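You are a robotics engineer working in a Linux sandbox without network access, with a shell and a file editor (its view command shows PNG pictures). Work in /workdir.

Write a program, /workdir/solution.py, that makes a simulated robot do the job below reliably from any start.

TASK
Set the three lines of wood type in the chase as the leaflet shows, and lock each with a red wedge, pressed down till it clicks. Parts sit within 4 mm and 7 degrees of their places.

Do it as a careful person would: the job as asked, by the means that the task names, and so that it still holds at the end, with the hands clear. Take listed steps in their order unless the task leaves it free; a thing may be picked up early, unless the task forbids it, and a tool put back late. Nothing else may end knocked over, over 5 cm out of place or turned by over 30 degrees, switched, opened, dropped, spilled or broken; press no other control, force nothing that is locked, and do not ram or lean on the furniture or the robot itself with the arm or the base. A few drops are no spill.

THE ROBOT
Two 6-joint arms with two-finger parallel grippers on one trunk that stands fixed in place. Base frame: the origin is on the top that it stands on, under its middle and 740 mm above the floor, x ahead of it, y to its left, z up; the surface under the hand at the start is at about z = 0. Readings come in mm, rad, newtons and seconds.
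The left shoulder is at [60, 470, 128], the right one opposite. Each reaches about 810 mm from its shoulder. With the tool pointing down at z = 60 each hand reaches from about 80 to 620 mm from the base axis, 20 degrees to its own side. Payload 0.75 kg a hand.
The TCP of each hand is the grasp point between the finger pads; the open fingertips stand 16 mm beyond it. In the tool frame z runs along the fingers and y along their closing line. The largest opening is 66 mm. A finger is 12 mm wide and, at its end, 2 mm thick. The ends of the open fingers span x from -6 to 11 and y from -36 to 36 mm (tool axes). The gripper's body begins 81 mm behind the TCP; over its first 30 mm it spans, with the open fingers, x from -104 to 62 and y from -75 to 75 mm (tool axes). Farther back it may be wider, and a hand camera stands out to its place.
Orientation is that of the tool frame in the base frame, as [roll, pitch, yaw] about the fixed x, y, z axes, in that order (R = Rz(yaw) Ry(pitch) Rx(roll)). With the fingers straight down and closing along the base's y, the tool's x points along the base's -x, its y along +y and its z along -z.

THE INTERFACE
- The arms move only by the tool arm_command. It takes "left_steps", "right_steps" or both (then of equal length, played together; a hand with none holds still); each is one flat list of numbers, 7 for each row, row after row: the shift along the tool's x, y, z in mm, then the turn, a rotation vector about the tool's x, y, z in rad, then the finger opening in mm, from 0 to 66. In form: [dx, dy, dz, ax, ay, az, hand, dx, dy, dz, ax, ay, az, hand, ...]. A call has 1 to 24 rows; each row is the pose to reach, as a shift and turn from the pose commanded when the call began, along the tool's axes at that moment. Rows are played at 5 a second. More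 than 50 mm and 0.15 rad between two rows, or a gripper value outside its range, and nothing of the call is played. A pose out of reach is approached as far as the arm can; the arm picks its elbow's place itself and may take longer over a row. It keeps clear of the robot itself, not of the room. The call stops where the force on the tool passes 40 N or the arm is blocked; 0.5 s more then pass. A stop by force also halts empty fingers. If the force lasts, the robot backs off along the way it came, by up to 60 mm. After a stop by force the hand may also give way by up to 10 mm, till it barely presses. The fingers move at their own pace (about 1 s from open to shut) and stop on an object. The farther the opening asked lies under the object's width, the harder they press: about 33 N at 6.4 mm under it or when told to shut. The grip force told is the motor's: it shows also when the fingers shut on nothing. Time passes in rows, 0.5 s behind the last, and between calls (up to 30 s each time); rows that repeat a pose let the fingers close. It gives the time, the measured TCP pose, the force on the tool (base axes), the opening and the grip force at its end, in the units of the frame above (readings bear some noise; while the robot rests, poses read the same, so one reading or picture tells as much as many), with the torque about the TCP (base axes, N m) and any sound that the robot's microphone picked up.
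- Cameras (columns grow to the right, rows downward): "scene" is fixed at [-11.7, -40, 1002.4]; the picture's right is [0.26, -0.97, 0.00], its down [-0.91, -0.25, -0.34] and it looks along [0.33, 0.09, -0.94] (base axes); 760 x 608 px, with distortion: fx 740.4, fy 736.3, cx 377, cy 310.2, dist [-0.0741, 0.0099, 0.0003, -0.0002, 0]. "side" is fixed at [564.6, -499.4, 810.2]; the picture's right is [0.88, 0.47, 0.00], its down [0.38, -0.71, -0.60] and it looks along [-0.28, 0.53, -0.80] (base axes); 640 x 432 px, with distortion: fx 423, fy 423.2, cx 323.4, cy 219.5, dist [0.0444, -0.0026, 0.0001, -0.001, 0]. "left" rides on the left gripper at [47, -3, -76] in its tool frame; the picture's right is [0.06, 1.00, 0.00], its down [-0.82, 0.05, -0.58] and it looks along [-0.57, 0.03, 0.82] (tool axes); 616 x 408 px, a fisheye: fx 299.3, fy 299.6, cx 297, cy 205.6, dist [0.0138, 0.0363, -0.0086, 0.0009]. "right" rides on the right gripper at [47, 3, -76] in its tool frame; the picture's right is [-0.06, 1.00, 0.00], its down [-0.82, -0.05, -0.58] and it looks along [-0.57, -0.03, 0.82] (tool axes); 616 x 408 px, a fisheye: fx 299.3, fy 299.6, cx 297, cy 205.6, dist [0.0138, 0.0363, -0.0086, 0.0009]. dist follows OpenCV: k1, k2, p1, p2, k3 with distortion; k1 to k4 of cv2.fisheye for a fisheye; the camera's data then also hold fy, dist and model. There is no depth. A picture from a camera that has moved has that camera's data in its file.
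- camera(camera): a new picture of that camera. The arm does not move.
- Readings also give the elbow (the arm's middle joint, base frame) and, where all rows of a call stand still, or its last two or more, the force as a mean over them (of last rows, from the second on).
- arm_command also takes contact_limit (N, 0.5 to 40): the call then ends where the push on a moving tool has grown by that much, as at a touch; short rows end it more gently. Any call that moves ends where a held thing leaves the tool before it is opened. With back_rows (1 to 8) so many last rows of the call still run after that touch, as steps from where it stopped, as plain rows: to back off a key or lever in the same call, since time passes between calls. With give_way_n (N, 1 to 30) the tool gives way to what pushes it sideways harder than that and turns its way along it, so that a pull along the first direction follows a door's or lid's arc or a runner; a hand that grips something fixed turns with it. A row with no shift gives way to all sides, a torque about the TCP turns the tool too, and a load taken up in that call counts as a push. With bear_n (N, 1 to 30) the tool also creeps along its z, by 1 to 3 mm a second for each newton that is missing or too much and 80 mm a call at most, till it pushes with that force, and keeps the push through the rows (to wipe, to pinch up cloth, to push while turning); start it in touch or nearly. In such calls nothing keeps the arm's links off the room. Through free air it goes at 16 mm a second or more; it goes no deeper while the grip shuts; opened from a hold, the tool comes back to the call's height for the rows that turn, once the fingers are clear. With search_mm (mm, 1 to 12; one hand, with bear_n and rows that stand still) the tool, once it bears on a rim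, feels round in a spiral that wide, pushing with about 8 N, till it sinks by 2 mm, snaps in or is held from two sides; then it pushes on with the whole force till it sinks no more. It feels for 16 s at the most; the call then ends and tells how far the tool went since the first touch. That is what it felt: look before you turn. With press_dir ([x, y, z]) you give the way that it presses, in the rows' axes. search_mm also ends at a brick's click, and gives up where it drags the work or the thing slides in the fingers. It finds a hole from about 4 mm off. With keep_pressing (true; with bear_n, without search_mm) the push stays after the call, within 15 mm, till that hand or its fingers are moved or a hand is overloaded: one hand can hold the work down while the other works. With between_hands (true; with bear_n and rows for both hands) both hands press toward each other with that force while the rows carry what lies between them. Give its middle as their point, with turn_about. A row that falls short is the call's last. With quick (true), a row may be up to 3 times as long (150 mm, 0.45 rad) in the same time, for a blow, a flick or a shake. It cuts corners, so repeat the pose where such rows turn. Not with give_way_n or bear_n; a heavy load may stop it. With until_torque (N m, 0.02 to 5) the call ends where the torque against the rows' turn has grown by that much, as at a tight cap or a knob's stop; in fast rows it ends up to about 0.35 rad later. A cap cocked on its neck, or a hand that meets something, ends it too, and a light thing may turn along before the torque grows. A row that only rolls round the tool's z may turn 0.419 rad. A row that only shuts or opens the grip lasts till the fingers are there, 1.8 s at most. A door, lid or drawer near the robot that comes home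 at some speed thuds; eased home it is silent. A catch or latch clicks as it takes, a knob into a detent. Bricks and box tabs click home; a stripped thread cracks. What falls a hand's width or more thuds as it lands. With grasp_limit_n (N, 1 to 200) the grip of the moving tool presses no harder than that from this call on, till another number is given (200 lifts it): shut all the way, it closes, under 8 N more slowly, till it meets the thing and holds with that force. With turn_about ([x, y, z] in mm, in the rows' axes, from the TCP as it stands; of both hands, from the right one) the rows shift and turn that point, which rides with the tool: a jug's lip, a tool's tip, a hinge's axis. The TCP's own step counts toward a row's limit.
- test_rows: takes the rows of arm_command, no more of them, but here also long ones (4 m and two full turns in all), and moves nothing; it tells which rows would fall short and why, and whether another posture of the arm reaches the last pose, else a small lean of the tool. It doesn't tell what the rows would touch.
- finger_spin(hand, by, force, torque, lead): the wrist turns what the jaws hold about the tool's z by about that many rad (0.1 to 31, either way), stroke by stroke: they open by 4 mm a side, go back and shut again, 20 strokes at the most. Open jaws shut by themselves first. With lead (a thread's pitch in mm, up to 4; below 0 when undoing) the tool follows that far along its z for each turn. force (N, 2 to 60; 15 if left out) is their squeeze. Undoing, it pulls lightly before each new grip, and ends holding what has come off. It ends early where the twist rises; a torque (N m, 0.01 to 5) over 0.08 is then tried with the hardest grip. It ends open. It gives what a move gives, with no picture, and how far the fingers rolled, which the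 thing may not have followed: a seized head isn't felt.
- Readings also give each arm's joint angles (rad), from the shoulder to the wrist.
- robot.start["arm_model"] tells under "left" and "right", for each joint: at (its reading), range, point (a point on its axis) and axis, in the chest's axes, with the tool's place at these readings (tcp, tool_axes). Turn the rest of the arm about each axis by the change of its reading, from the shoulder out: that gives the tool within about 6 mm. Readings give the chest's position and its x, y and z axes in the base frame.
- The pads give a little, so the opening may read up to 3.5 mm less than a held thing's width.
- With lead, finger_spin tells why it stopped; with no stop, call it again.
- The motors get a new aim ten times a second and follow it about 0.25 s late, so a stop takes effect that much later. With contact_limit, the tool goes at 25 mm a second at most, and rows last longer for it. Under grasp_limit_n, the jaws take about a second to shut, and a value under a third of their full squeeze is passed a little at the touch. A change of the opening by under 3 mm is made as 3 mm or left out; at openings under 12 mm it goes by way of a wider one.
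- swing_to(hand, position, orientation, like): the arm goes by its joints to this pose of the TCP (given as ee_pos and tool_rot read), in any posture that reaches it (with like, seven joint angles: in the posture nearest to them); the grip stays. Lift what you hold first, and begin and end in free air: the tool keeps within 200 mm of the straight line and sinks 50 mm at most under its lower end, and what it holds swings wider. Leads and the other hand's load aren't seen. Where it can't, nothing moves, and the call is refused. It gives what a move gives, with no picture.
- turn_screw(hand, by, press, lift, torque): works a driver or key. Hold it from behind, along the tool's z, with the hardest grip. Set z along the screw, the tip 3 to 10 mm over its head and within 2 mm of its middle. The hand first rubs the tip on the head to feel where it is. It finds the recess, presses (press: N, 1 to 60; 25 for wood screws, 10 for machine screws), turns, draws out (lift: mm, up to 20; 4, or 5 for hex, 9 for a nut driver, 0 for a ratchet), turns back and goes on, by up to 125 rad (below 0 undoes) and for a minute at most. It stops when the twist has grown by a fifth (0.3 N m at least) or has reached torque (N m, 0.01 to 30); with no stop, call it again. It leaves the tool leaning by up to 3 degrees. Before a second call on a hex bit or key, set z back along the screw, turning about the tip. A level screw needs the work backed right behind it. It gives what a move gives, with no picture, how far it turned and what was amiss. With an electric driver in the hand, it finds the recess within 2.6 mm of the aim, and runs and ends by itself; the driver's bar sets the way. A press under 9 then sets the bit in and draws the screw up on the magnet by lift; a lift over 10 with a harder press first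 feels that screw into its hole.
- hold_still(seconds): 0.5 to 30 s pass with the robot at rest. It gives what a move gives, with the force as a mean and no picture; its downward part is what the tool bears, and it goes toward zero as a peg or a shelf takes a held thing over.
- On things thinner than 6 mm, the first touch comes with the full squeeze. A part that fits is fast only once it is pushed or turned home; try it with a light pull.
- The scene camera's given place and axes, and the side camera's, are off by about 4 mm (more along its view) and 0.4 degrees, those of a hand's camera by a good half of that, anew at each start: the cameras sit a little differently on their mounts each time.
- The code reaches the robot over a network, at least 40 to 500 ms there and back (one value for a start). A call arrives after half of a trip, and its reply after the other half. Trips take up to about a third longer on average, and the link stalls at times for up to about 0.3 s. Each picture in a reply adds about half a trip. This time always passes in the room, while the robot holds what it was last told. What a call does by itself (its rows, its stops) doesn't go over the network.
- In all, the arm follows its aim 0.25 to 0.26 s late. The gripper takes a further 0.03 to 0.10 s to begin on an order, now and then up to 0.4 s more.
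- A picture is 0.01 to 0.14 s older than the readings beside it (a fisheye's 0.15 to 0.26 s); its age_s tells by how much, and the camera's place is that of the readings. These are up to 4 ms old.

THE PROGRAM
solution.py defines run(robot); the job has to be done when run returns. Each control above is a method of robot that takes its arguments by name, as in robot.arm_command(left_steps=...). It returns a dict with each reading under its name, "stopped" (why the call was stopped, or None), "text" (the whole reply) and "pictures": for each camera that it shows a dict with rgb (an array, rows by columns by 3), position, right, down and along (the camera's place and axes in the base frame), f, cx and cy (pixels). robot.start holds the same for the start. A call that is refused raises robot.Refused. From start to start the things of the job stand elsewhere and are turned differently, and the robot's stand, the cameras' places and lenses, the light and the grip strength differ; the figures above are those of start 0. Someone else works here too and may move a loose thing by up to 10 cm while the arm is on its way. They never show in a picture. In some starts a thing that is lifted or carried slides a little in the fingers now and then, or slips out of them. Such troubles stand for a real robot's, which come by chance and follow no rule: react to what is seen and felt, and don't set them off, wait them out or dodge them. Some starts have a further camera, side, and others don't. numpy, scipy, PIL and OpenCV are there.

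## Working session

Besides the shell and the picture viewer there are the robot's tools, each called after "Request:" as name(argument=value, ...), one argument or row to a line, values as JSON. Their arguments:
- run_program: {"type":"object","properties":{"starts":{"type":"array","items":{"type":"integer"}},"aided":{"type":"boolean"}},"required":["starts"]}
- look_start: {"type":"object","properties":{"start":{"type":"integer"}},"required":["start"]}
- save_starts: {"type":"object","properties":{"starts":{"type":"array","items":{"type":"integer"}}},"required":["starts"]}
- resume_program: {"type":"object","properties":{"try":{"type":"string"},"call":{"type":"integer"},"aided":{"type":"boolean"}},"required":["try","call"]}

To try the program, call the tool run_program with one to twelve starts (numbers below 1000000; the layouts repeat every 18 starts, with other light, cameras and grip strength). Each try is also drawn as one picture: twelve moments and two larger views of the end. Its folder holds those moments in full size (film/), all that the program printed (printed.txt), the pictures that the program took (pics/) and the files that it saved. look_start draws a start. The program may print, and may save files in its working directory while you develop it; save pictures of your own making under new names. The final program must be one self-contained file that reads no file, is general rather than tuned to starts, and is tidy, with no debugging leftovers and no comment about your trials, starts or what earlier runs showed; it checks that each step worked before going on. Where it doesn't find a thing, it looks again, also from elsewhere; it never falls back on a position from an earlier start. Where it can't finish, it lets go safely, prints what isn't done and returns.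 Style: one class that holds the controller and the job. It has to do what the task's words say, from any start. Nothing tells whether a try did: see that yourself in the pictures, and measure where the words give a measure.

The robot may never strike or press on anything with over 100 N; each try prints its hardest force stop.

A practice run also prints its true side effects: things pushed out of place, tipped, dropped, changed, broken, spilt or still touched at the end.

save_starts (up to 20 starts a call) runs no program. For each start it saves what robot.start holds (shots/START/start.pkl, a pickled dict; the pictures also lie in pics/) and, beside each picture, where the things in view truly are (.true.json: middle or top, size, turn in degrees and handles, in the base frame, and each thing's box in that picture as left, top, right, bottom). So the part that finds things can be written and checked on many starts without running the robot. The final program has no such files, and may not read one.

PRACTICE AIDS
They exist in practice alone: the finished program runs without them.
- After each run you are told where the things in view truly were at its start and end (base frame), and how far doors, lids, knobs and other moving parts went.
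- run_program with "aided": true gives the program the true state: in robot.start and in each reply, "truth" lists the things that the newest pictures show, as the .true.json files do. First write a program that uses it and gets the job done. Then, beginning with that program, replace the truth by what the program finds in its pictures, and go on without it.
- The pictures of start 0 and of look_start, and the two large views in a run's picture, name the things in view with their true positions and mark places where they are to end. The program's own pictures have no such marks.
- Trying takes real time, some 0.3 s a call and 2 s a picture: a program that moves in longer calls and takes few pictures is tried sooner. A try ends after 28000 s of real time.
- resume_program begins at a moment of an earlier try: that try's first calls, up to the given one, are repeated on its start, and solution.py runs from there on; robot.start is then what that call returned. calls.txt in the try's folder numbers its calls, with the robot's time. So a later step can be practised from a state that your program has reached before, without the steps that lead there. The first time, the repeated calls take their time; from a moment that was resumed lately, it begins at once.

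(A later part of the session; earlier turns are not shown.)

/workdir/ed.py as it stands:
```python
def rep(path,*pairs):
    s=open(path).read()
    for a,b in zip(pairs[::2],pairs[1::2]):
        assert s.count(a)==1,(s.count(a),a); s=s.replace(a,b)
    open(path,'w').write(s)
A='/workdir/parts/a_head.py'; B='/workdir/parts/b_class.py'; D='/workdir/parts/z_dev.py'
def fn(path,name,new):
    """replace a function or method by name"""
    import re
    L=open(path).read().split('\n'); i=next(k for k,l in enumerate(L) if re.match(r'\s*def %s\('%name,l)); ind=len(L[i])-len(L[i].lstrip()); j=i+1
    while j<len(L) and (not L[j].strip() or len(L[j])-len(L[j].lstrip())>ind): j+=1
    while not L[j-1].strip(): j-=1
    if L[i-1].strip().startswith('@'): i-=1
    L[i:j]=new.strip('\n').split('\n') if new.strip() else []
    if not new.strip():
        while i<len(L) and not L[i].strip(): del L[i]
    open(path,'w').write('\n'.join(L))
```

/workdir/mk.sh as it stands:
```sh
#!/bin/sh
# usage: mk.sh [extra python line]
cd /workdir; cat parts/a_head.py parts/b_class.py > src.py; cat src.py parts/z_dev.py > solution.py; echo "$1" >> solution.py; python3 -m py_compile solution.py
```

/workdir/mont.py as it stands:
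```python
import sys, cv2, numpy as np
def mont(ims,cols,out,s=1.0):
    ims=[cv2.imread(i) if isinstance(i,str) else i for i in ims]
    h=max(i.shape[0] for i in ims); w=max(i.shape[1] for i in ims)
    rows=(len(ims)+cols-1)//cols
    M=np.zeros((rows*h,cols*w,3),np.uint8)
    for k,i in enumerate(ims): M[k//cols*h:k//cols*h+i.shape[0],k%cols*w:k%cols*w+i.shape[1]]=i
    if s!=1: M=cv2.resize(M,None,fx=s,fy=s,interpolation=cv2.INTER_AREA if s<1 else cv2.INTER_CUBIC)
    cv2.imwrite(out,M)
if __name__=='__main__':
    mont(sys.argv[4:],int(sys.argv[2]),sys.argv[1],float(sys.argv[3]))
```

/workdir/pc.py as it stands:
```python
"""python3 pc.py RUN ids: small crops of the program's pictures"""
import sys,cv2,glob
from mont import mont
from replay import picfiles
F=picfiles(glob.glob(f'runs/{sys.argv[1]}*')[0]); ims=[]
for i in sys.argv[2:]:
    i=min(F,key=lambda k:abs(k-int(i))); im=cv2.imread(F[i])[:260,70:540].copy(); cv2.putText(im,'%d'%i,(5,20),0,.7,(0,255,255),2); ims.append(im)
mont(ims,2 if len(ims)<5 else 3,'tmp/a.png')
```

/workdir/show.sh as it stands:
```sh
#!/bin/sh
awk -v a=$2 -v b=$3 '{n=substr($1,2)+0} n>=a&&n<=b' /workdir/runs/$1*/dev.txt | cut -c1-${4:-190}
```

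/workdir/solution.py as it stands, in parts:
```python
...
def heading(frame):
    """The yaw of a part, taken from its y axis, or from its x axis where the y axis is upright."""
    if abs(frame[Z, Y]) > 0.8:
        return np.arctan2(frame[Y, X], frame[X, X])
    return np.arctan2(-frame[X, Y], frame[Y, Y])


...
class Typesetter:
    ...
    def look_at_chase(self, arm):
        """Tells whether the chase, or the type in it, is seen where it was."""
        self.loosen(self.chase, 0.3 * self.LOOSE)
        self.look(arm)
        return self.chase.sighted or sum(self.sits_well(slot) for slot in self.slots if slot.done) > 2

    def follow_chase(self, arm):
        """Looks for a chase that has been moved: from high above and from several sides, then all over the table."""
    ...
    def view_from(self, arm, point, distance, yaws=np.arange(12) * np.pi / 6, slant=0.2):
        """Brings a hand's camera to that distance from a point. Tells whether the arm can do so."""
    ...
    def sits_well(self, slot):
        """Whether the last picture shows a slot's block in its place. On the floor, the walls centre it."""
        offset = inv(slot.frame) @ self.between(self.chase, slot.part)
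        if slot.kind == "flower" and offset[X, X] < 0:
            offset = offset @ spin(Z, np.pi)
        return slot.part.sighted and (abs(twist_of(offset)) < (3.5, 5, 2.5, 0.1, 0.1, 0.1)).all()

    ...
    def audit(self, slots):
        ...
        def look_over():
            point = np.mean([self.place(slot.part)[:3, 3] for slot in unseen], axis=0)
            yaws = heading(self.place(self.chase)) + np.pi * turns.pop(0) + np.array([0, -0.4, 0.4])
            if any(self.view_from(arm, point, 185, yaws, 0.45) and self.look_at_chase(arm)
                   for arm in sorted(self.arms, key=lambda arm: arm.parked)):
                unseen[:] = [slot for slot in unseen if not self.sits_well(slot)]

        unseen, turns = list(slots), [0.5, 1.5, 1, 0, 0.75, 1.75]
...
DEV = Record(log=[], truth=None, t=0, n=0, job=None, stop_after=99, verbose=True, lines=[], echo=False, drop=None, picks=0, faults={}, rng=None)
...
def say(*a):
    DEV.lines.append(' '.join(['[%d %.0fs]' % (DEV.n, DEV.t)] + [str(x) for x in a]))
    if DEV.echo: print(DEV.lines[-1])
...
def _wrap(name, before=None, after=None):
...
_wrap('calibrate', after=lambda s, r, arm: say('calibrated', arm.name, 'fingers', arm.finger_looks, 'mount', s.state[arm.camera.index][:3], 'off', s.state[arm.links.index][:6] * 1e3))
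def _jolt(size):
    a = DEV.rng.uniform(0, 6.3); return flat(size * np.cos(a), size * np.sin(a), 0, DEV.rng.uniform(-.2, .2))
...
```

```bash
cd /workdir; cat > tmp/e46.py <<'EOF'
from ed import *
rep(B,'''            if any(self.view_from(arm, point, 185, yaws, 0.45) and self.look_at_chase(arm)
                   for arm in sorted(self.arms, key=lambda arm: arm.parked)):
                unseen[:] = [slot for slot in unseen if not self.sits_well(slot)]
''','''            for arm in sorted(self.arms, key=lambda arm: arm.parked):
                if self.view_from(arm, point, 185, yaws, 0.45):
                    if not self.look_at_chase(arm):
                        self.follow_chase(arm)
                    unseen[:] = [slot for slot in unseen if not self.sits_well(slot)]
                    return
''')
rep(D,'''def _jolt(size):''','''def _audit_fault(s, slots):
    if DEV.faults.pop('audit', 0): j = _jolt(DEV.rng.uniform(50, 90)); s.chase.base = s.chase.base @ j; say('  FAULT chase by', j[:2, 3], heading(j) * 57)
_wrap('audit', _audit_fault)
def _jolt(size):''')
EOF
PYTHONPATH=. python3 tmp/e46.py; ./mk.sh "DEV.faults={'audit':1}"; awk 'length>120' src.py
```

```text
(no output)
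```

Request:
run_program(
  starts=[73110,177],
  aided=true,
)

```text
start 73110: the program ran to its end; ended at 1327 s after 584 calls; force stops 0; side effects: none; picture: runs/030_start73110/film.png
truly, at the start (base frame, mm): type chase middle [351.0, 47.0, 7.0], turned 85.0 degrees; letter t block middle [461.0, -209.0, 18.0], turned -84.0 degrees; letter e block middle [332.0, 282.0, 18.0], turned 100.0 degrees; letter a block middle [294.0, -180.0, 18.0], turned -12.0 degrees; letter r block middle [364.0, 381.0, 18.0], turned -82.0 degrees; leaf ornament middle [288.0, 379.0, 18.0], turned -5.0 degrees; flower ornament middle [406.0, -204.0, 18.0], turned -26.0 degrees; letter g block middle [375.0, 255.0, 18.0], turned 5.0 degrees; letter l block middle [281.0, 265.0, 18.0], turned -90.0 degrees; letter u block middle [340.0, -201.0, 18.0], turned 108.0 degrees; letter e block middle [265.0, -128.0, 18.0], turned 57.0 degrees; letter c block middle [450.0, -318.0, 18.0], turned -161.0 degrees; letter r block middle [288.0, -241.0, 18.0], turned 11.0 degrees; letter e block middle [434.0, 319.0, 18.0], turned 41.0 degrees; letter a block middle [434.0, 240.0, 18.0], turned -71.0 degrees; letter t block middle [305.0, 204.0, 18.0], turned 118.0 degrees
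truly, at the end (base frame, mm): type chase middle [351.0, 47.0, 7.0], turned 85.0 degrees; letter t block middle [398.0, 19.0, 17.0], turned 85.0 degrees; letter e block middle [402.0, 63.0, 17.0], turned 85.0 degrees; letter a block middle [401.0, 41.0, 17.0], turned 85.0 degrees; letter r block middle [301.0, 49.0, 17.0], turned 85.0 degrees; leaf ornament middle [298.0, 16.0, 17.0], turned 85.0 degrees; flower ornament middle [356.0, 100.0, 17.0], turned 85.0 degrees; letter g block middle [353.0, 67.0, 17.0], turned 85.0 degrees; letter l block middle [351.0, 45.0, 17.0], turned 85.0 degrees; letter u block middle [349.0, 23.0, 17.0], turned 85.0 degrees; letter e block middle [397.0, -3.0, 17.0], turned 85.0 degrees; letter c block middle [406.0, 106.0, 17.0], turned 85.0 degrees; letter r block middle [404.0, 84.0, 17.0], turned 85.0 degrees; letter e block middle [305.0, 93.0, 17.0], turned 85.0 degrees; letter a block middle [303.0, 71.0, 17.0], turned 85.0 degrees; letter t block middle [307.0, 115.0, 17.0], turned 85.0 degrees
[584 1326s] END done 19 cpu 89 troubles 2

start 177: the program ran to its end; ended at 1074 s after 506 calls; force stops 0; side effects: none; picture: runs/030_start177/film.png
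truly, at the start (base frame, mm): type chase middle [297.0, 42.0, 7.0], turned -162.0 degrees; letter t block middle [418.0, -181.0, 18.0], turned 68.0 degrees; letter e block middle [409.0, 333.0, 18.0], turned -31.0 degrees; letter a block middle [363.0, -194.0, 18.0], turned -98.0 degrees; letter r block middle [345.0, 395.0, 18.0], turned 2.0 degrees; leaf ornament middle [288.0, 379.0, 18.0], turned -5.0 degrees; flower ornament middle [359.0, -256.0, 18.0], turned 9.0 degrees; letter g block middle [303.0, 219.0, 18.0], turned -135.0 degrees; letter l block middle [281.0, 265.0, 18.0], turned -90.0 degrees; letter u block middle [452.0, -124.0, 18.0], turned -165.0 degrees; letter e block middle [454.0, -265.0, 18.0], turned -73.0 degrees; letter c block middle [408.0, -289.0, 18.0], turned 4.0 degrees; letter r block middle [258.0, -276.0, 18.0], turned 66.0 degrees; letter e block middle [350.0, 210.0, 18.0], turned -86.0 degrees; letter a block middle [454.0, 250.0, 18.0], turned 108.0 degrees; letter t block middle [332.0, 266.0, 18.0], turned 107.0 degrees
truly, at the end (base frame, mm): type chase middle [297.0, 42.0, 7.0], turned -162.0 degrees; letter t block middle [251.0, -25.0, 17.0], turned -162.0 degrees; letter e block middle [263.0, 83.0, 17.0], turned -162.0 degrees; letter a block middle [293.0, -11.0, 17.0], turned -162.0 degrees; letter r block middle [314.0, -4.0, 17.0], turned -162.0 degrees; leaf ornament middle [346.0, 6.0, 17.0], turned -162.0 degrees; flower ornament middle [247.0, 26.0, 17.0], turned 18.0 degrees; letter g block middle [278.0, 37.0, 17.0], turned -162.0 degrees; letter l block middle [299.0, 43.0, 17.0], turned -162.0 degrees; letter u block middle [320.0, 49.0, 17.0], turned -162.0 degrees; letter e block middle [326.0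, 103.0, 17.0], turned -162.0 degrees; letter c block middle [221.0, 70.0, 17.0], turned -162.0 degrees; letter r block middle [242.0, 77.0, 17.0], turned -162.0 degrees; letter e block middle [341.0, 56.0, 17.0], turned -162.0 degrees; letter a block middle [284.0, 90.0, 17.0], turned -162.0 degrees; letter t block middle [305.0, 96.0, 17.0], turned -162.0 degrees
[506 1074s] END done 19 cpu 77 troubles 1
```

```bash
cd /workdir; for r in 030_start73110 030_start177; do echo == $r; sed -n '/AUDIT/,$p' runs/$r/dev.txt | grep -E "AUDIT|FAULT|follow|XX|audited|FILL|look . chase [A-Z].{9}|pushed" | sed 's/  */ /g' | cut -c1-150 | head -22; grep " XX " runs/$r/dev.txt | cut -c1-120; done
```

```text
== 030_start73110
[396 884s] AUDIT
[401 901s] follow_chase
[403 906s] look l chase REPAUCTLwGAERlElA miss: dtool [53.2 17.9 14.4 -1.6 -0.1 6.8] 
[408 924s] look l chase REUCTLGARlE miss: dtool [-0.3 -0.5 -0.2 0.1 0. 0.1] 
[411 933s] look l chase RAUfCTLTGAElE miss: dtool [ 0.4 -0.2 -0.8 0.3 0.3 -0. ] 
[414 944s] look l chase PAUTLTGAEEA miss: dtool [-0.3 -0.1 -0.1 0. 0.1 -0. ] 
[417 953s] look l chase REPAUCTLGRlE miss: dtool [-0.3 0.5 -0.4 0.1 0.2 -0.1] 
[417 953s] audited ['E'] T[ 0.7 1. -0.4] E[ 0.2 1.2 -0.3] A[ 0.2 0.7 -0.1] R[ 0.4 1.1 -0.3] leaf[ 0.7 1. -0.2] flower[ 0.4 0. -0.4] G[ 0.1 0.6 -0.3] L
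[417 953s] FILL 2 E
[420 960s] look l chase PAUTLRE miss: dtool [-0.1 0.1 -0.4 -0. 0.1 0.1] 
[420 960s] XX pick the E is not where it was
[424 973s] look r chase REUfCTLGAERlEAE miss:A dtool [ 0. 0.4 -0.5 0. 0.1 0.1] 
[426 980s] look r chase UfCLGE miss: dtool [ 0.2 -0.4 0.2 0.1 0.2 0.1] 
[430 988s] look r chase EfLGE miss: dtool [ 0.1 -0. -0.7 0.1 0. 0.1] ('hand', array([-0.2, -0.1, 0.1, -0.1, 2.4, -0.8]))
[439 1001s] look r chase EUfLGE miss: dtool [-0.4 0. 0.3 0.2 0.1 -0.1] 
[439 1001s] AUDIT
[444 1018s] look l chase RAUfCTLGAERlEAE miss: dtool [-0.5 0.6 0.4 -0.1 -0.2 -0. ] 
[447 1027s] look l chase REAUfTLTGAERlEA miss: dtool [ 0.1 -0.2 0. -0.1 -0. 0. ] 
[447 1027s] audited [] T[ 0.5 1.2 -0.5] E[ 0. 1.4 -0.4] A[-0.1 0.9 -0.2] R[ 0. 1.3 -0.4] leaf[ 0.3 1.1 -0.3] flower[ 0.1 0.2 -0.5] G[-0.1 0.6 -0.4] L[
[447 1027s] FILL 1 wedge
[478 1110s] look l chase EAUTwlE miss: dtool [-0.1 0.2 -0.4 0.1 0.1 0. ] ('hand', array([-0.4, -0. , 0.5, 0. , 0.4, 0. ]))
[480 1113s] look l chase EAUTwlE miss: dtool [ 0. 0.1 -0.6 0. -0. -0. ] ('hand', array([-0.1, -0. , 0.2, 0. , 0.1, -0. ]))
[325 729s]    XX pick the E is not where it was
[420 960s]    XX pick the E is not where it was
== 030_start177
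[367 768s] AUDIT
[371 783s] follow_chase
[373 787s] look r chase APTEERl miss:w dtool [-55.2 -7.2 -12.6 -2.5 -0.2 9.8] 
[376 798s] look r chase AfUELTGEARlRw miss: dtool [ 1. -0.9 0.3 -0.1 0. 0.1] 
[378 803s] look r chase TEUCTEARw miss:EE dtool [ 0.6 -0.7 -0.4 -0.1 0.1 0.1] 
[378 803s] audited [] T[0.4 0.8 0. ] E[0.4 0.7 0.1] A[ 0.1 -0.3 0.4] R[ 0.6 -0.3 0.2] leaf[0.6 0.3 0. ] flower[-0. 0.6 -0. ] G[ 0.1 -0.2 0.1] L[0.1 0.
[378 803s] FILL 1 wedge
[391 835s] look l chase ATEEwR miss: dtool [ 0.8 0.3 -0.4 -0.2 -0. -0.2] ('hand', array([-0.2, -0. , 0.2, 0. , 0.3, -0. ]))
[393 838s] look l chase ATEEwR miss: dtool [-0.1 -0.2 -0.2 -0.1 0.1 0. ] ('hand', array([ 0., -0., 0., 0., -0., 0.]))
[399 847s] pushed True F [2.3, -1.6, 17.9] err [-2. -0.6 1.1]
[403 851s] look l chase ATERl miss:w dtool [ 0.3 0.3 -0.4 -0.1 0.1 -0.1] 
[403 851s] FILL 2 wedge
[408 864s] look l chase Ew miss:Ew dtool [ 0.2 -1.9 -0.5 -0.1 0.2 0. ] 
[442 941s] look l chase UETElw miss:w dtool [ 0.6 -0.8 0. 0.2 -0.1 0.2] ('hand', array([ 0.1, 0. , 0.3, -0. , -0.1, 0. ]))
[444 944s] look l chase UETElw miss:w dtool [ 0.1 0.2 -0.1 0. 0. -0.1] ('hand', array([0. , 0. , 0.1, 0. , 0.1, 0. ]))
[449 951s] pushed True F [0.7, 0.3, 17.6] err [-0. 0.1 0.3]
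[453 955s] look l chase UETEl miss:w dtool [ 0.2 -0.2 -0.1 0.1 -0.1 -0. ] 
[453 955s] FILL 3 wedge
[494 1047s] pushed True F [-0.1, 3.2, 19.0] err [ 0.5 0.2 -1.9]
[498 1051s] look l chase UETEl miss:www dtool [-0.1 -0.3 0.3 0.1 0. -0. ] 
[498 1051s] AUDIT
[501 1058s] look l chase AfEUCLTGEEARlR miss: dtool [-0. 0.3 0.5 -0.1 -0.1 0.2] 
[135 291s]    XX pick the R is not where it was
```

```bash
cd /workdir; grep -E "audited" runs/030_start73110/dev.txt | head -1 | sed 's/  */ /g' | cut -c1-400; grep -E "placed (U|E)" runs/030_start73110/dev.txt | sed 's/  */ /g' | cut -c1-100;  ./show.sh 030_start73110 417 424 140 | grep -v travel; python3 pc.py 030_start73110 408 411 417 420
```

```text
[417 953s] audited ['E'] T[ 0.7 1. -0.4] E[ 0.2 1.2 -0.3] A[ 0.2 0.7 -0.1] R[ 0.4 1.1 -0.3] leaf[ 0.7 1. -0.2] flower[ 0.4 0. -0.4] G[ 0.1 0.6 -0.3] L[-0.1 0. -0.1] U[-1.1 0. -0.2] E[ 8.2 3.7 -0.6] C[ 0.6 -0.8 -0.4] R[ 0.3 -0. -0.5] E[ 0.2 -0.2 -0.1] A[-0.1 -0.9 -0.1] T[-0. -0.6 0.2] E[-1. -0. -0.2]
[116 271s] placed E [-0.6 0.5 -0.2 0.1 1.1 0.1] True chase [355.1 37.1] 84.4
[244 551s] placed U [-1.5 -0.2 0.3 -0.5 0.3 0.2] True chase [355.9 36.9] 84.3
[264 593s] placed E [-1.1 -0.2 -0.6 -0. 0.5 -0.2] True chase [355.8 36.8] 84.5
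[341 760s] placed E [-1.8 0.2 0.3 0.1 0. 0.2] True chase [355.6 37.6] 84.5
[396 884s] placed E [-0.8 -0. -0.5 -0.1 0.6 -0.2] True chase [355.6 36.4] 84.5
[439 1001s] placed E [-1. -0.3 -0.4 0. 0.7 -0.1] True chase [355.6 36.4] 84.4
[417 953s]     look l chase REPAUCTLGRlE miss: dtool [-0.3  0.5 -0.4  0.1  0.2 -0.1] 
[417 953s] audited ['E'] T[ 0.7  1.  -0.4] E[ 0.2  1.2 -0.3] A[ 0.2  0.7 -0.1] R[ 0.4  1.1 -0.3] leaf[ 0.7  1.  -0.2] flower[ 0.4  0.  -0.4]
[417 953s] FILL 2 E
[417 953s]   pick left E [348.  -1.  16.] up 1.0 lean 1
[420 960s]     look l chase PAUTLRE miss: dtool [-0.1  0.1 -0.4 -0.   0.1  0.1] 
[420 960s]    forget E [348.  -1.  16.]
[420 960s]    XX pick the E is not where it was
[420 960s]   lost [348.  -1.  16.]
[424 973s]   fallen E [348.6 -13.9  37.2] [ 0. -0.  1.] E [351.2 -11.3  18.6]
[424 973s]     look r chase REUfCTLGAERlEAE miss:A dtool [ 0.   0.4 -0.5  0.   0.1  0.1] 
[424 973s]   pick right E [351. -11.  19.] up 1.0 lean 2
```

View /workdir/tmp/a.png

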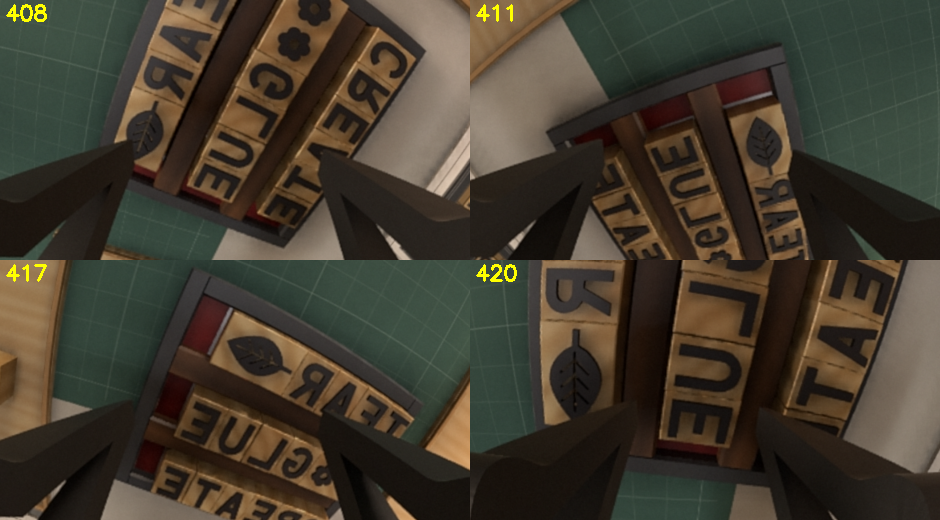

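```bash
cd /workdir; ./mk.sh ""; cp src.py solution.py; cp src.py tmp/final_v10.py; python3 -m py_compile solution.py; grep -c -E "DEV|truth|pickle|open\(" solution.py; diff tmp/final_v8.py solution.py | grep -c '^[<>]'; md5sum solution.py; python3 -c "print([s%18 for s in (7002,14599,28604,39999,52402,66011,90006,111121,204812,345681,567892,777773)])"
```

```text
0
70
1ba2c09c1a42b03a0c06a9862263b8ed  solution.py
[0, 1, 2, 3, 4, 5, 6, 7, 8, 9, 10, 11]
```

Request:
run_program(
  starts=[7002,14599,28604,39999,52402,66011,90006,111121,204812,345681,567892,777773],
)

```text
start 7002: the program ran to its end; ended at 1423 s after 645 calls; force stops 0; side effects: none; picture: runs/031_start7002/film.png
truly, at the start (base frame, mm): type chase middle [276.0, 37.0, 7.0], turned 164.0 degrees; letter t block middle [456.0, -178.0, 18.0], turned -80.0 degrees; letter e block middle [414.0, 253.0, 18.0], turned 174.0 degrees; letter a block middle [294.0, -324.0, 18.0], turned 56.0 degrees; letter r block middle [425.0, 329.0, 18.0], turned -155.0 degrees; leaf ornament middle [303.0, 314.0, 18.0], turned 90.0 degrees; flower ornament middle [317.0, -216.0, 18.0], turned -174.0 degrees; letter g block middle [361.0, 224.0, 18.0], turned 120.0 degrees; letter l block middle [510.0, 321.0, 12.0], turned 173.0 degrees; letter u block middle [277.0, -140.0, 18.0], turned 159.0 degrees; letter e block middle [415.0, -250.0, 18.0], turned -5.0 degrees; letter c block middle [434.0, -309.0, 18.0], turned -84.0 degrees; letter r block middle [388.0, -191.0, 18.0], turned -178.0 degrees; letter e block middle [299.0, 203.0, 18.0], turned 171.0 degrees; letter a block middle [456.0, 265.0, 18.0], turned 108.0 degrees; letter t block middle [356.0, 266.0, 18.0],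 turned -89.0 degrees
truly, at the end (base frame, mm): type chase middle [276.0, 37.0, 7.0], turned 164.0 degrees; letter t block middle [312.0, 78.0, 17.0], turned 164.0 degrees; letter e block middle [322.0, 24.0, 17.0], turned 165.0 degrees; letter a block middle [291.0, 84.0, 17.0], turned 164.0 degrees; letter r block middle [248.0, 95.0, 17.0], turned 164.0 degrees; leaf ornament middle [296.0, -20.0, 17.0], turned 164.0 degrees; flower ornament middle [225.0, 51.0, 17.0], turned 164.0 degrees; letter g block middle [257.0, 43.0, 17.0], turned 165.0 degrees; letter l block middle [278.0, 36.0, 17.0], turned 165.0 degrees; letter u block middle [300.0, 30.0, 17.0], turned 165.0 degrees; letter e block middle [269.0, 89.0, 17.0], turned 164.0 degrees; letter c block middle [227.0, 101.0, 17.0], turned 164.0 degrees; letter r block middle [264.0, -12.0, 17.0], turned 164.0 degrees; letter e block middle [222.0, 0.0, 17.0], turned 164.0 degrees; letter a block middle [243.0, -6.0, 17.0], turned 164.0 degrees; letter t block middle [201.0, 7.0, 17.0], turned 164.0 degrees

start 14599: the program ran to its end; ended at 1186 s after 532 calls; force stops 0; side effects: none; picture: runs/031_start14599/film.png
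truly, at the start (base frame, mm): type chase middle [389.0, 11.0, 7.0], turned 2.0 degrees; letter t block middle [296.0, -136.0, 18.0], turned -18.0 degrees; letter e block middle [451.0, 382.0, 18.0], turned -25.0 degrees; letter a block middle [432.0, -181.0, 18.0], turned 175.0 degrees; letter r block middle [360.0, 386.0, 18.0], turned -81.0 degrees; leaf ornament middle [298.0, 378.0, 18.0], turned -92.0 degrees; flower ornament middle [380.0, -292.0, 18.0], turned -55.0 degrees; letter g block middle [431.0, 275.0, 18.0], turned -6.0 degrees; letter l block middle [278.0, 269.0, 18.0], turned -89.0 degrees; letter u block middle [433.0, -139.0, 18.0], turned -93.0 degrees; letter e block middle [435.0, -255.0, 18.0], turned -84.0 degrees; letter c block middle [439.0, -318.0, 18.0], turned -70.0 degrees; letter r block middle [285.0, -305.0, 18.0], turned 19.0 degrees; letter e block middle [236.0, 149.0, 12.0], turned -96.0 degrees; letter a block middle [267.0, 219.0, 18.0], turned 108.0 degrees; letter t block middle [389.0, 254.0, 18.0], turned -155.0 degrees
truly, at the end (base frame, mm): type chase middle [389.0, 11.0, 7.0], turned 2.0 degrees; letter t block middle [367.0, -40.0, 17.0], turned 2.0 degrees; letter e block middle [430.0, 61.0, 17.0], turned 2.0 degrees; letter a block middle [389.0, -39.0, 17.0], turned 2.0 degrees; letter r block middle [386.0, 59.0, 17.0], turned 2.0 degrees; leaf ornament middle [353.0, 58.0, 17.0], turned 2.0 degrees; flower ornament middle [442.0, 13.0, 17.0], turned 2.0 degrees; letter g block middle [409.0, 11.0, 17.0], turned 2.0 degrees; letter l block middle [387.0, 11.0, 17.0], turned 2.0 degrees; letter u block middle [365.0, 10.0, 17.0], turned 2.0 degrees; letter e block middle [343.0, 10.0, 17.0], turned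 2.0 degrees; letter c block middle [455.0, -36.0, 17.0], turned 2.0 degrees; letter r block middle [433.0, -37.0, 17.0], turned 2.0 degrees; letter e block middle [344.0, -40.0, 17.0], turned 2.0 degrees; letter a block middle [408.0, 60.0, 17.0], turned 2.0 degrees; letter t block middle [452.0, 62.0, 17.0], turned 2.0 degrees

start 28604: the program ran to its end; ended at 1146 s after 545 calls; force stops 0; side effects: none; picture: runs/031_start28604/film.png
truly, at the start (base frame, mm): type chase middle [311.0, 33.0, 7.0], turned 94.0 degrees; letter t block middle [420.0, -188.0, 18.0], turned -94.0 degrees; letter e block middle [422.0, 380.0, 18.0], turned -172.0 degrees; letter a block middle [319.0, -307.0, 18.0], turned -87.0 degrees; letter r block middle [368.0, 370.0, 18.0], turned -138.0 degrees; leaf ornament middle [288.0, 379.0, 18.0], turned -5.0 degrees; flower ornament middle [368.0, -222.0, 18.0], turned 66.0 degrees; letter g block middle [369.0, 202.0, 18.0], turned -162.0 degrees; letter l block middle [281.0, 265.0, 18.0], turned -90.0 degrees; letter u block middle [416.0, -129.0, 18.0], turned -90.0 degrees; letter e block middle [378.0, -288.0, 18.0], turned -53.0 degrees; letter c block middle [427.0, -299.0, 18.0], turned -81.0 degrees; letter r block middle [271.0, -137.0, 18.0], turned -83.0 degrees; letter e block middle [226.0, 159.0, 12.0], turned -116.0 degrees; letter a block middle [458.0, 260.0, 18.0], turned -47.0 degrees; letter t block middle [369.0, 271.0, 18.0], turned -88.0 degrees
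truly, at the end (base frame, mm): type chase middle [311.0, 33.0, 7.0], turned 94.0 degrees; letter t block middle [362.0, 13.0, 17.0], turned 94.0 degrees; letter e block middle [258.0, 71.0, 17.0], turned 94.0 degrees; letter a block middle [260.0, 50.0, 17.0], turned 94.0 degrees; letter r block middle [261.0, 27.0, 17.0], turned 94.0 degrees; leaf ornament middle [264.0, -6.0, 17.0], turned 94.0 degrees; flower ornament middle [308.0, 86.0, 17.0], turned -86.0 degrees; letter g block middle [310.0, 53.0, 17.0], turned 94.0 degrees; letter l block middle [311.0, 31.0, 17.0], turned 94.0 degrees; letter u block middle [313.0, 9.0, 17.0], turned 94.0 degrees; letter e block middle [364.0, -9.0, 17.0], turned 94.0 degrees; letter c block middle [356.0, 101.0, 17.0], turned 94.0 degrees; letter r block middle [357.0, 79.0, 17.0], turned 94.0 degrees; letter e block middle [359.0, 57.0, 17.0], turned 94.0 degrees; letter a block middle [361.0, 35.0, 17.0], turned 94.0 degrees; letter t block middle [257.0, 93.0, 17.0], turned 94.0 degrees

start 39999: the program ran to its end; ended at 1275 s after 552 calls; force stops 0; side effects: none; picture: runs/031_start39999/film.png
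truly, at the start (base frame, mm): type chase middle [393.0, -68.0, 7.0], turned -86.0 degrees; letter t block middle [434.0, -298.0, 18.0], turned -97.0 degrees; letter e block middle [437.0, 279.0, 18.0], turned -90.0 degrees; letter a block middle [410.0, -252.0, 18.0], turned 8.0 degrees; letter r block middle [392.0, 275.0, 18.0], turned 137.0 degrees; leaf ornament middle [288.0, 279.0, 18.0], turned -5.0 degrees; flower ornament middle [289.0, -269.0, 18.0], turned -56.0 degrees; letter g block middle [461.0, 229.0, 18.0], turned 132.0 degrees; letter l block middle [301.0, 229.0, 18.0], turned -119.0 degrees; letter u block middle [307.0, -424.0, 18.0], turned 30.0 degrees; letter e block middle [404.0, -462.0, 12.0], turned 92.0 degrees; letter c block middle [347.0, -354.0, 18.0], turned -83.0 degrees; letter r block middle [425.0, -354.0, 18.0], turned 178.0 degrees; letter e block middle [337.0, 100.0, 18.0], turned -153.0 degrees; letter a block middle [283.0, 172.0, 18.0], turned -82.0 degrees; letter t block middle [455.0, 182.0, 18.0], turned 99.0 degrees
truly, at the end (base frame, mm): type chase middle [393.0, -68.0, 7.0], turned -86.0 degrees; letter t block middle [447.0, -129.0, 17.0], turned -86.0 degrees; letter e block middle [341.0, -26.0, 17.0], turned -86.0 degrees; letter a block middle [443.0, -85.0, 17.0], turned -86.0 degrees; letter r block middle [347.0, -114.0, 17.0], turned -86.0 degrees; leaf ornament middle [440.0, -30.0, 17.0], turned -86.0 degrees; flower ornament middle [398.0, -121.0, 17.0], turned -86.0 degrees; letter g block middle [395.0, -88.0, 17.0], turned -86.0 degrees; letter l block middle [394.0, -66.0, 17.0], turned -86.0 degrees; letter u block middle [391.0, -44.0, 17.0], turned -86.0 degrees; letter e block middle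 [445.0, -107.0, 17.0], turned -86.0 degrees; letter c block middle [348.0, -136.0, 17.0], turned -86.0 degrees; letter r block middle [442.0, -63.0, 17.0], turned -86.0 degrees; letter e block middle [345.0, -92.0, 17.0], turned -86.0 degrees; letter a block middle [344.0, -70.0, 17.0], turned -86.0 degrees; letter t block middle [342.0, -48.0, 17.0], turned -86.0 degrees

start 52402: the program ran to its end; ended at 1192 s after 530 calls; force stops 0; side effects: none; picture: runs/031_start52402/film.png
truly, at the start (base frame, mm): type chase middle [375.0, 20.0, 7.0], turned -81.0 degrees; letter t block middle [253.0, -324.0, 18.0], turned 152.0 degrees; letter e block middle [349.0, 364.0, 18.0], turned -44.0 degrees; letter a block middle [426.0, -333.0, 18.0], turned 151.0 degrees; letter r block middle [399.0, 334.0, 18.0], turned -175.0 degrees; leaf ornament middle [288.0, 380.0, 18.0], turned -5.0 degrees; flower ornament middle [346.0, -257.0, 18.0], turned 6.0 degrees; letter g block middle [506.0, 288.0, 12.0], turned 7.0 degrees; letter l block middle [289.0, 214.0, 18.0], turned 127.0 degrees; letter u block middle [274.0, -262.0, 18.0], turned -136.0 degrees; letter e block middle [422.0, -260.0, 18.0], turned -87.0 degrees; letter c block middle [410.0, -157.0, 18.0], turned -48.0 degrees; letter r block middle [280.0, -136.0, 18.0], turned -89.0 degrees; letter e block middle [313.0, 265.0, 18.0], turned 165.0 degrees; letter a block middle [452.0, 261.0, 18.0], turned 130.0 degrees; letter t block middle [460.0, 357.0, 18.0], turned 1.0 degrees
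truly, at the end (base frame, mm): type chase middle [375.0, 20.0, 7.0], turned -81.0 degrees; letter t block middle [434.0, -35.0, 17.0], turned -81.0 degrees; letter e block middle [368.0, 66.0, 17.0], turned -81.0 degrees; letter a block middle [427.0, 8.0, 17.0], turned -81.0 degrees; letter r block middle [425.0, 30.0, 17.0], turned -81.0 degrees; leaf ornament middle [419.0, 63.0, 17.0], turned -81.0 degrees; flower ornament middle [384.0, -32.0, 17.0], turned -81.0 degrees; letter g block middle [378.0, 0.0, 17.0], turned -81.0 degrees; letter l block middle [376.0, 22.0, 17.0], turned -81.0 degrees; letter u block middle [372.0, 44.0, 17.0], turned -81.0 degrees; letter e block middle [431.0, -13.0, 17.0], turned -81.0 degrees; letter c block middle [337.0, -51.0, 17.0], turned -80.0 degrees; letter r block middle [333.0, -29.0, 17.0], turned -80.0 degrees; letter e block middle [320.0, 57.0, 17.0], turned -80.0 degrees; letter a block middle [327.0, 14.0, 17.0], turned -80.0 degrees; letter t block middle [323.0, 36.0, 17.0], turned -80.0 degrees

start 66011: the program ran to its end; ended at 1178 s after 557 calls; force stops 0; side effects: none; picture: runs/031_start66011/film.png
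truly, at the start (base frame, mm): type chase middle [364.0, -56.0, 7.0], turned 176.0 degrees; letter t block middle [373.0, -283.0, 18.0], turned -75.0 degrees; letter e block middle [461.0, 251.0, 18.0], turned 70.0 degrees; letter a block middle [304.0, -342.0, 18.0], turned 148.0 degrees; letter r block middle [299.0, 221.0, 18.0], turned -42.0 degrees; leaf ornament middle [288.0, 279.0, 18.0], turned -5.0 degrees; flower ornament middle [289.0, -294.0, 18.0], turned -1.0 degrees; letter g block middle [384.0, 180.0, 18.0], turned -69.0 degrees; letter l block middle [328.0, 167.0, 18.0], turned -143.0 degrees; letter u block middle [433.0, -239.0, 18.0], turned -94.0 degrees; letter e block middle [300.0, -411.0, 18.0], turned 168.0 degrees; letter c block middle [432.0, -351.0, 18.0], turned -118.0 degrees; letter r block middle [303.0, -239.0, 18.0], turned 170.0 degrees; letter e block middle [261.0, 92.0, 18.0], turned 163.0 degrees; letter a block middle [431.0, 167.0, 18.0], turned -99.0 degrees; letter t block middle [303.0, 112.0, 18.0], turned -90.0 degrees
truly, at the end (base frame, mm): type chase middle [365.0, -56.0, 7.0], turned 176.0 degrees; letter t block middle [297.0, -101.0, 17.0], turned 176.0 degrees; letter e block middle [348.0, -5.0, 17.0], turned 176.0 degrees; letter a block middle [341.0, -104.0, 17.0], turned 176.0 degrees; letter r block middle [326.0, -3.0, 17.0], turned 176.0 degrees; leaf ornament middle [397.0, -107.0, 17.0], turned 177.0 degrees; flower ornament middle [312.0, -52.0, 17.0], turned -4.0 degrees; letter g block middle [345.0, -54.0, 17.0], turned 176.0 degrees; letter l block middle [367.0, -55.0, 17.0], turned 176.0 degrees; letter u block middle [389.0, -57.0, 17.0], turned 176.0 degrees; letter e block middle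 [411.0, -59.0, 17.0], turned 176.0 degrees; letter c block middle [304.0, -2.0, 17.0], turned 176.0 degrees; letter r block middle [363.0, -106.0, 17.0], turned 176.0 degrees; letter e block middle [414.0, -9.0, 17.0], turned 176.0 degrees; letter a block middle [370.0, -6.0, 17.0], turned 176.0 degrees; letter t block middle [392.0, -8.0, 17.0], turned 176.0 degrees

start 90006: the program ran to its end; ended at 1273 s after 579 calls; force stops 0; side effects: none; picture: runs/031_start90006/film.png
truly, at the start (base frame, mm): type chase middle [261.0, 68.0, 7.0], turned 179.0 degrees; letter t block middle [434.0, -207.0, 18.0], turned -40.0 degrees; letter e block middle [437.0, 379.0, 18.0], turned -90.0 degrees; letter a block middle [298.0, -186.0, 18.0], turned -129.0 degrees; letter r block middle [345.0, 389.0, 18.0], turned 74.0 degrees; leaf ornament middle [288.0, 379.0, 18.0], turned -5.0 degrees; flower ornament middle [329.0, -252.0, 18.0], turned 112.0 degrees; letter g block middle [332.0, 267.0, 18.0], turned 142.0 degrees; letter l block middle [281.0, 265.0, 18.0], turned -90.0 degrees; letter u block middle [463.0, -141.0, 18.0], turned -160.0 degrees; letter e block middle [415.0, -154.0, 18.0], turned -122.0 degrees; letter c block middle [364.0, -328.0, 18.0], turned 99.0 degrees; letter r block middle [256.0, -138.0, 18.0], turned -161.0 degrees; letter e block middle [363.0, 211.0, 18.0], turned -99.0 degrees; letter a block middle [431.0, 267.0, 18.0], turned -99.0 degrees; letter t block middle [283.0, 200.0, 18.0], turned -148.0 degrees
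truly, at the end (base frame, mm): type chase middle [261.0, 68.0, 7.0], turned 179.0 degrees; letter t block middle [196.0, 20.0, 17.0], turned 179.0 degrees; letter e block middle [307.0, 68.0, 17.0], turned 180.0 degrees; letter a block middle [240.0, 19.0, 17.0], turned 179.0 degrees; letter r block middle [219.0, 118.0, 17.0], turned 179.0 degrees; leaf ornament middle [295.0, 18.0, 17.0], turned 179.0 degrees; flower ornament middle [208.0, 68.0, 17.0], turned 179.0 degrees; letter g block middle [241.0, 69.0, 17.0], turned 179.0 degrees; letter l block middle [263.0, 68.0, 17.0], turned 179.0 degrees; letter u block middle [285.0, 68.0, 17.0], turned 179.0 degrees; letter e block middle [218.0, 19.0, 17.0], turned 179.0 degrees; letter c block middle [197.0, 118.0, 17.0], turned 179.0 degrees; letter r block middle [262.0, 18.0, 17.0], turned 179.0 degrees; letter e block middle [241.0, 117.0, 17.0], turned 179.0 degrees; letter a block middle [263.0, 118.0, 17.0], turned 179.0 degrees; letter t block middle [285.0, 117.0, 17.0], turned 179.0 degrees

start 111121: the program ran to its end; ended at 1001 s after 519 calls; force stops 0; side effects: none; picture: runs/031_start111121/film.png
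truly, at the start (base frame, mm): type chase middle [328.0, -42.0, 7.0], turned -87.0 degrees; letter t block middle [261.0, -435.0, 18.0], turned -135.0 degrees; letter e block middle [391.0, 161.0, 18.0], turned 127.0 degrees; letter a block middle [374.0, -303.0, 18.0], turned 165.0 degrees; letter r block middle [343.0, 298.0, 18.0], turned -62.0 degrees; leaf ornament middle [367.0, 94.0, 18.0], turned 172.0 degrees; flower ornament middle [367.0, -385.0, 18.0], turned -75.0 degrees; letter g block middle [452.0, 242.0, 18.0], turned 57.0 degrees; letter l block middle [305.0, 89.0, 18.0], turned 103.0 degrees; letter u block middle [440.0, -278.0, 18.0], turned 134.0 degrees; letter e block middle [439.0, -331.0, 18.0], turned 2.0 degrees; letter c block middle [436.0, -412.0, 18.0], turned -82.0 degrees; letter r block middle [259.0, -259.0, 18.0], turned 46.0 degrees; letter e block middle [277.0, 129.0, 18.0], turned -84.0 degrees; letter a block middle [456.0, 160.0, 18.0], turned -100.0 degrees; letter t block middle [327.0, 169.0, 18.0], turned 76.0 degrees
truly, at the end (base frame, mm): type chase middle [328.0, -43.0, 7.0], turned -87.0 degrees; letter t block middle [381.0, -104.0, 17.0], turned -87.0 degrees; letter e block middle [325.0, 3.0, 17.0], turned -87.0 degrees; letter a block middle [378.0, -60.0, 17.0], turned -87.0 degrees; letter r block middle [281.0, -87.0, 17.0], turned -87.0 degrees; leaf ornament middle [376.0, -5.0, 17.0], turned -87.0 degrees; flower ornament middle [331.0, -96.0, 17.0], turned 93.0 degrees; letter g block middle [330.0, -63.0, 17.0], turned -87.0 degrees; letter l block middle [328.0, -41.0, 17.0], turned -87.0 degrees; letter u block middle [326.0, -19.0, 17.0], turned -87.0 degrees; letter e block middle [280.0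, -65.0, 17.0], turned -87.0 degrees; letter c block middle [282.0, -109.0, 17.0], turned -87.0 degrees; letter r block middle [377.0, -38.0, 17.0], turned -87.0 degrees; letter e block middle [277.0, 0.0, 17.0], turned -87.0 degrees; letter a block middle [279.0, -43.0, 17.0], turned -87.0 degrees; letter t block middle [278.0, -22.0, 17.0], turned -87.0 degrees

start 204812: the program ran to its end; ended at 1168 s after 487 calls; force stops 0; side effects: none; picture: runs/031_start204812/film.png
truly, at the start (base frame, mm): type chase middle [260.0, 36.0, 7.0], turned 79.0 degrees; letter t block middle [286.0, -136.0, 18.0], turned 114.0 degrees; letter e block middle [279.0, 229.0, 18.0], turned -123.0 degrees; letter a block middle [364.0, -193.0, 18.0], turned -98.0 degrees; letter r block middle [355.0, 390.0, 18.0], turned -80.0 degrees; leaf ornament middle [279.0, 386.0, 18.0], turned -4.0 degrees; flower ornament middle [454.0, -307.0, 18.0], turned 12.0 degrees; letter g block middle [397.0, 324.0, 18.0], turned 2.0 degrees; letter l block middle [453.0, 403.0, 18.0], turned 145.0 degrees; letter u block middle [433.0, -139.0, 18.0], turned -93.0 degrees; letter e block middle [372.0, -238.0, 18.0], turned -141.0 degrees; letter c block middle [293.0, -286.0, 18.0], turned -158.0 degrees; letter r block middle [259.0, -205.0, 18.0], turned -133.0 degrees; letter e block middle [350.0, 201.0, 18.0], turned 83.0 degrees; letter a block middle [438.0, 278.0, 18.0], turned -166.0 degrees; letter t block middle [351.0, 274.0, 18.0], turned -87.0 degrees
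truly, at the end (base frame, mm): type chase middle [260.0, 37.0, 7.0], turned 79.0 degrees; letter t block middle [304.0, 4.0, 17.0], turned 79.0 degrees; letter e block middle [312.0, 47.0, 17.0], turned 79.0 degrees; letter a block middle [308.0, 25.0, 17.0], turned 79.0 degrees; letter r block middle [211.0, 44.0, 17.0], turned 79.0 degrees; leaf ornament middle [204.0, 12.0, 17.0], turned 79.0 degrees; flower ornament middle [270.0, 89.0, 17.0], turned 79.0 degrees; letter g block middle [263.0, 56.0, 17.0], turned 79.0 degrees; letter l block middle [259.0, 34.0, 17.0], turned 79.0 degrees; letter u block middle [255.0, 13.0, 17.0], turned 79.0 degrees; letter e block middle [299.0, -18.0, 17.0], turned 79.0 degrees; letter c block middle [321.0, 90.0, 17.0], turned 79.0 degrees; letter r block middle [317.0, 68.0, 17.0], turned 79.0 degrees; letter e block middle [220.0, 87.0, 17.0], turned 79.0 degrees; letter a block middle [215.0, 66.0, 17.0], turned 79.0 degrees; letter t block middle [224.0, 109.0, 17.0], turned 79.0 degrees

start 345681: the program ran to its end; ended at 1142 s after 528 calls; force stops 0; side effects: none; picture: runs/031_start345681/film.png
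truly, at the start (base frame, mm): type chase middle [289.0, 42.0, 7.0], turned -178.0 degrees; letter t block middle [426.0, -193.0, 18.0], turned 47.0 degrees; letter e block middle [437.0, 379.0, 18.0], turned -90.0 degrees; letter a block middle [462.0, -299.0, 18.0], turned -57.0 degrees; letter r block middle [342.0, 397.0, 18.0], turned -148.0 degrees; leaf ornament middle [288.0, 380.0, 18.0], turned -5.0 degrees; flower ornament middle [304.0, -320.0, 18.0], turned -100.0 degrees; letter g block middle [431.0, 325.0, 18.0], turned -92.0 degrees; letter l block middle [281.0, 265.0, 18.0], turned -90.0 degrees; letter u block middle [433.0, -139.0, 18.0], turned -93.0 degrees; letter e block middle [278.0, -143.0, 18.0], turned -95.0 degrees; letter c block middle [296.0, -250.0, 18.0], turned -173.0 degrees; letter r block middle [378.0, -188.0, 18.0], turned 75.0 degrees; letter e block middle [338.0, 221.0, 18.0], turned 47.0 degrees; letter a block middle [431.0, 267.0, 18.0], turned -99.0 degrees; letter t block middle [310.0, 317.0, 18.0], turned 25.0 degrees
truly, at the end (base frame, mm): type chase middle [360.0, 0.0, 7.0], turned -175.0 degrees; letter t block middle [300.0, -54.0, 17.0], turned -175.0 degrees; letter e block middle [336.0, 47.0, 17.0], turned -175.0 degrees; letter a block middle [344.0, -51.0, 17.0], turned -175.0 degrees; letter r block middle [314.0, 46.0, 17.0], turned -175.0 degrees; leaf ornament middle [399.0, -46.0, 17.0], turned -175.0 degrees; flower ornament middle [307.0, -5.0, 17.0], turned 5.0 degrees; letter g block middle [340.0, -1.0, 17.0], turned -175.0 degrees; letter l block middle [362.0, 0.0, 17.0], turned -175.0 degrees; letter u block middle [384.0, 2.0, 17.0], turned -175.0 degrees; letter e block middle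 [403.0, 53.0, 17.0], turned -175.0 degrees; letter c block middle [292.0, 43.0, 17.0], turned -175.0 degrees; letter r block middle [366.0, -50.0, 17.0], turned -175.0 degrees; letter e block middle [406.0, 4.0, 17.0], turned -175.0 degrees; letter a block middle [358.0, 49.0, 17.0], turned -175.0 degrees; letter t block middle [380.0, 51.0, 17.0], turned -176.0 degrees

start 567892: the program ran to its end; ended at 1050 s after 519 calls; force stops 0; side effects: none; picture: runs/031_start567892/film.png
truly, at the start (base frame, mm): type chase middle [372.0, 27.0, 7.0], turned -1.0 degrees; letter t block middle [409.0, -150.0, 18.0], turned -158.0 degrees; letter e block middle [461.0, 396.0, 18.0], turned 148.0 degrees; letter a block middle [504.0, -364.0, 12.0], turned 56.0 degrees; letter r block middle [364.0, 381.0, 18.0], turned -82.0 degrees; leaf ornament middle [288.0, 380.0, 18.0], turned -5.0 degrees; flower ornament middle [266.0, -310.0, 18.0], turned 32.0 degrees; letter g block middle [451.0, 337.0, 18.0], turned -64.0 degrees; letter l block middle [465.0, 213.0, 18.0], turned -26.0 degrees; letter u block middle [267.0, -189.0, 18.0], turned 47.0 degrees; letter e block middle [370.0, -193.0, 18.0], turned 91.0 degrees; letter c block middle [408.0, -314.0, 18.0], turned 178.0 degrees; letter r block middle [283.0, -248.0, 18.0], turned -178.0 degrees; letter e block middle [276.0, 191.0, 18.0], turned -82.0 degrees; letter a block middle [431.0, 267.0, 18.0], turned -99.0 degrees; letter t block middle [356.0, 266.0, 18.0], turned -89.0 degrees
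truly, at the end (base frame, mm): type chase middle [374.0, 26.0, 7.0], turned -1.0 degrees; letter t block middle [349.0, -22.0, 17.0], turned -1.0 degrees; letter e block middle [327.0, 26.0, 17.0], turned -2.0 degrees; letter a block middle [371.0, -23.0, 17.0], turned -1.0 degrees; letter r block middle [373.0, 75.0, 17.0], turned -1.0 degrees; leaf ornament middle [340.0, 76.0, 17.0], turned -1.0 degrees; flower ornament middle [427.0, 25.0, 17.0], turned 179.0 degrees; letter g block middle [394.0, 25.0, 17.0], turned -1.0 degrees; letter l block middle [371.0, 25.0, 17.0], turned -1.0 degrees; letter u block middle [349.0, 27.0, 17.0], turned -1.0 degrees; letter e block middle [327.0, -22.0, 17.0], turned -1.0 degrees; letter c block middle [437.0, -24.0, 17.0], turned -1.0 degrees; letter r block middle [415.0, -24.0, 17.0], turned -1.0 degrees; letter e block middle [417.0, 74.0, 17.0], turned -1.0 degrees; letter a block middle [395.0, 75.0, 17.0], turned -1.0 degrees; letter t block middle [439.0, 74.0, 17.0], turned -1.0 degrees

start 777773: the program ran to its end; ended at 1169 s after 563 calls; force stops 0; side effects: none; picture: runs/031_start777773/film.png
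truly, at the start (base frame, mm): type chase middle [367.0, -6.0, 7.0], turned -85.0 degrees; letter t block middle [459.0, -263.0, 18.0], turned 8.0 degrees; letter e block middle [304.0, 283.0, 18.0], turned -113.0 degrees; letter a block middle [355.0, -366.0, 18.0], turned 70.0 degrees; letter r block middle [364.0, 331.0, 18.0], turned -82.0 degrees; leaf ornament middle [288.0, 329.0, 18.0], turned -5.0 degrees; flower ornament middle [320.0, -302.0, 18.0], turned -151.0 degrees; letter g block middle [460.0, 267.0, 18.0], turned -154.0 degrees; letter l block middle [281.0, 215.0, 18.0], turned -90.0 degrees; letter u block middle [407.0, -184.0, 18.0], turned 49.0 degrees; letter e block middle [256.0, -346.0, 18.0], turned 150.0 degrees; letter c block middle [301.0, -371.0, 18.0], turned -149.0 degrees; letter r block middle [377.0, -286.0, 18.0], turned -13.0 degrees; letter e block middle [298.0, 173.0, 18.0], turned -23.0 degrees; letter a block middle [407.0, 232.0, 18.0], turned 71.0 degrees; letter t block middle [353.0, 186.0, 18.0], turned 174.0 degrees
truly, at the end (base frame, mm): type chase middle [367.0, -6.0, 7.0], turned -85.0 degrees; letter t block middle [315.0, 13.0, 17.0], turned -85.0 degrees; letter e block middle [314.0, 35.0, 17.0], turned -85.0 degrees; letter a block middle [418.0, -22.0, 17.0], turned -85.0 degrees; letter r block middle [416.0, 0.0, 17.0], turned -85.0 degrees; leaf ornament middle [413.0, 33.0, 17.0], turned -85.0 degrees; flower ornament middle [371.0, -59.0, 17.0], turned 95.0 degrees; letter g block middle [369.0, -26.0, 17.0], turned -85.0 degrees; letter l block middle [367.0, -4.0, 17.0], turned -85.0 degrees; letter u block middle [364.0, 18.0, 17.0], turned -85.0 degrees; letter e block middle [319.0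, -31.0, 17.0], turned -85.0 degrees; letter c block middle [323.0, -74.0, 17.0], turned -85.0 degrees; letter r block middle [321.0, -52.0, 17.0], turned -85.0 degrees; letter e block middle [363.0, 40.0, 17.0], turned -85.0 degrees; letter a block middle [318.0, -9.0, 17.0], turned -85.0 degrees; letter t block middle [422.0, -66.0, 17.0], turned -85.0 degrees
```

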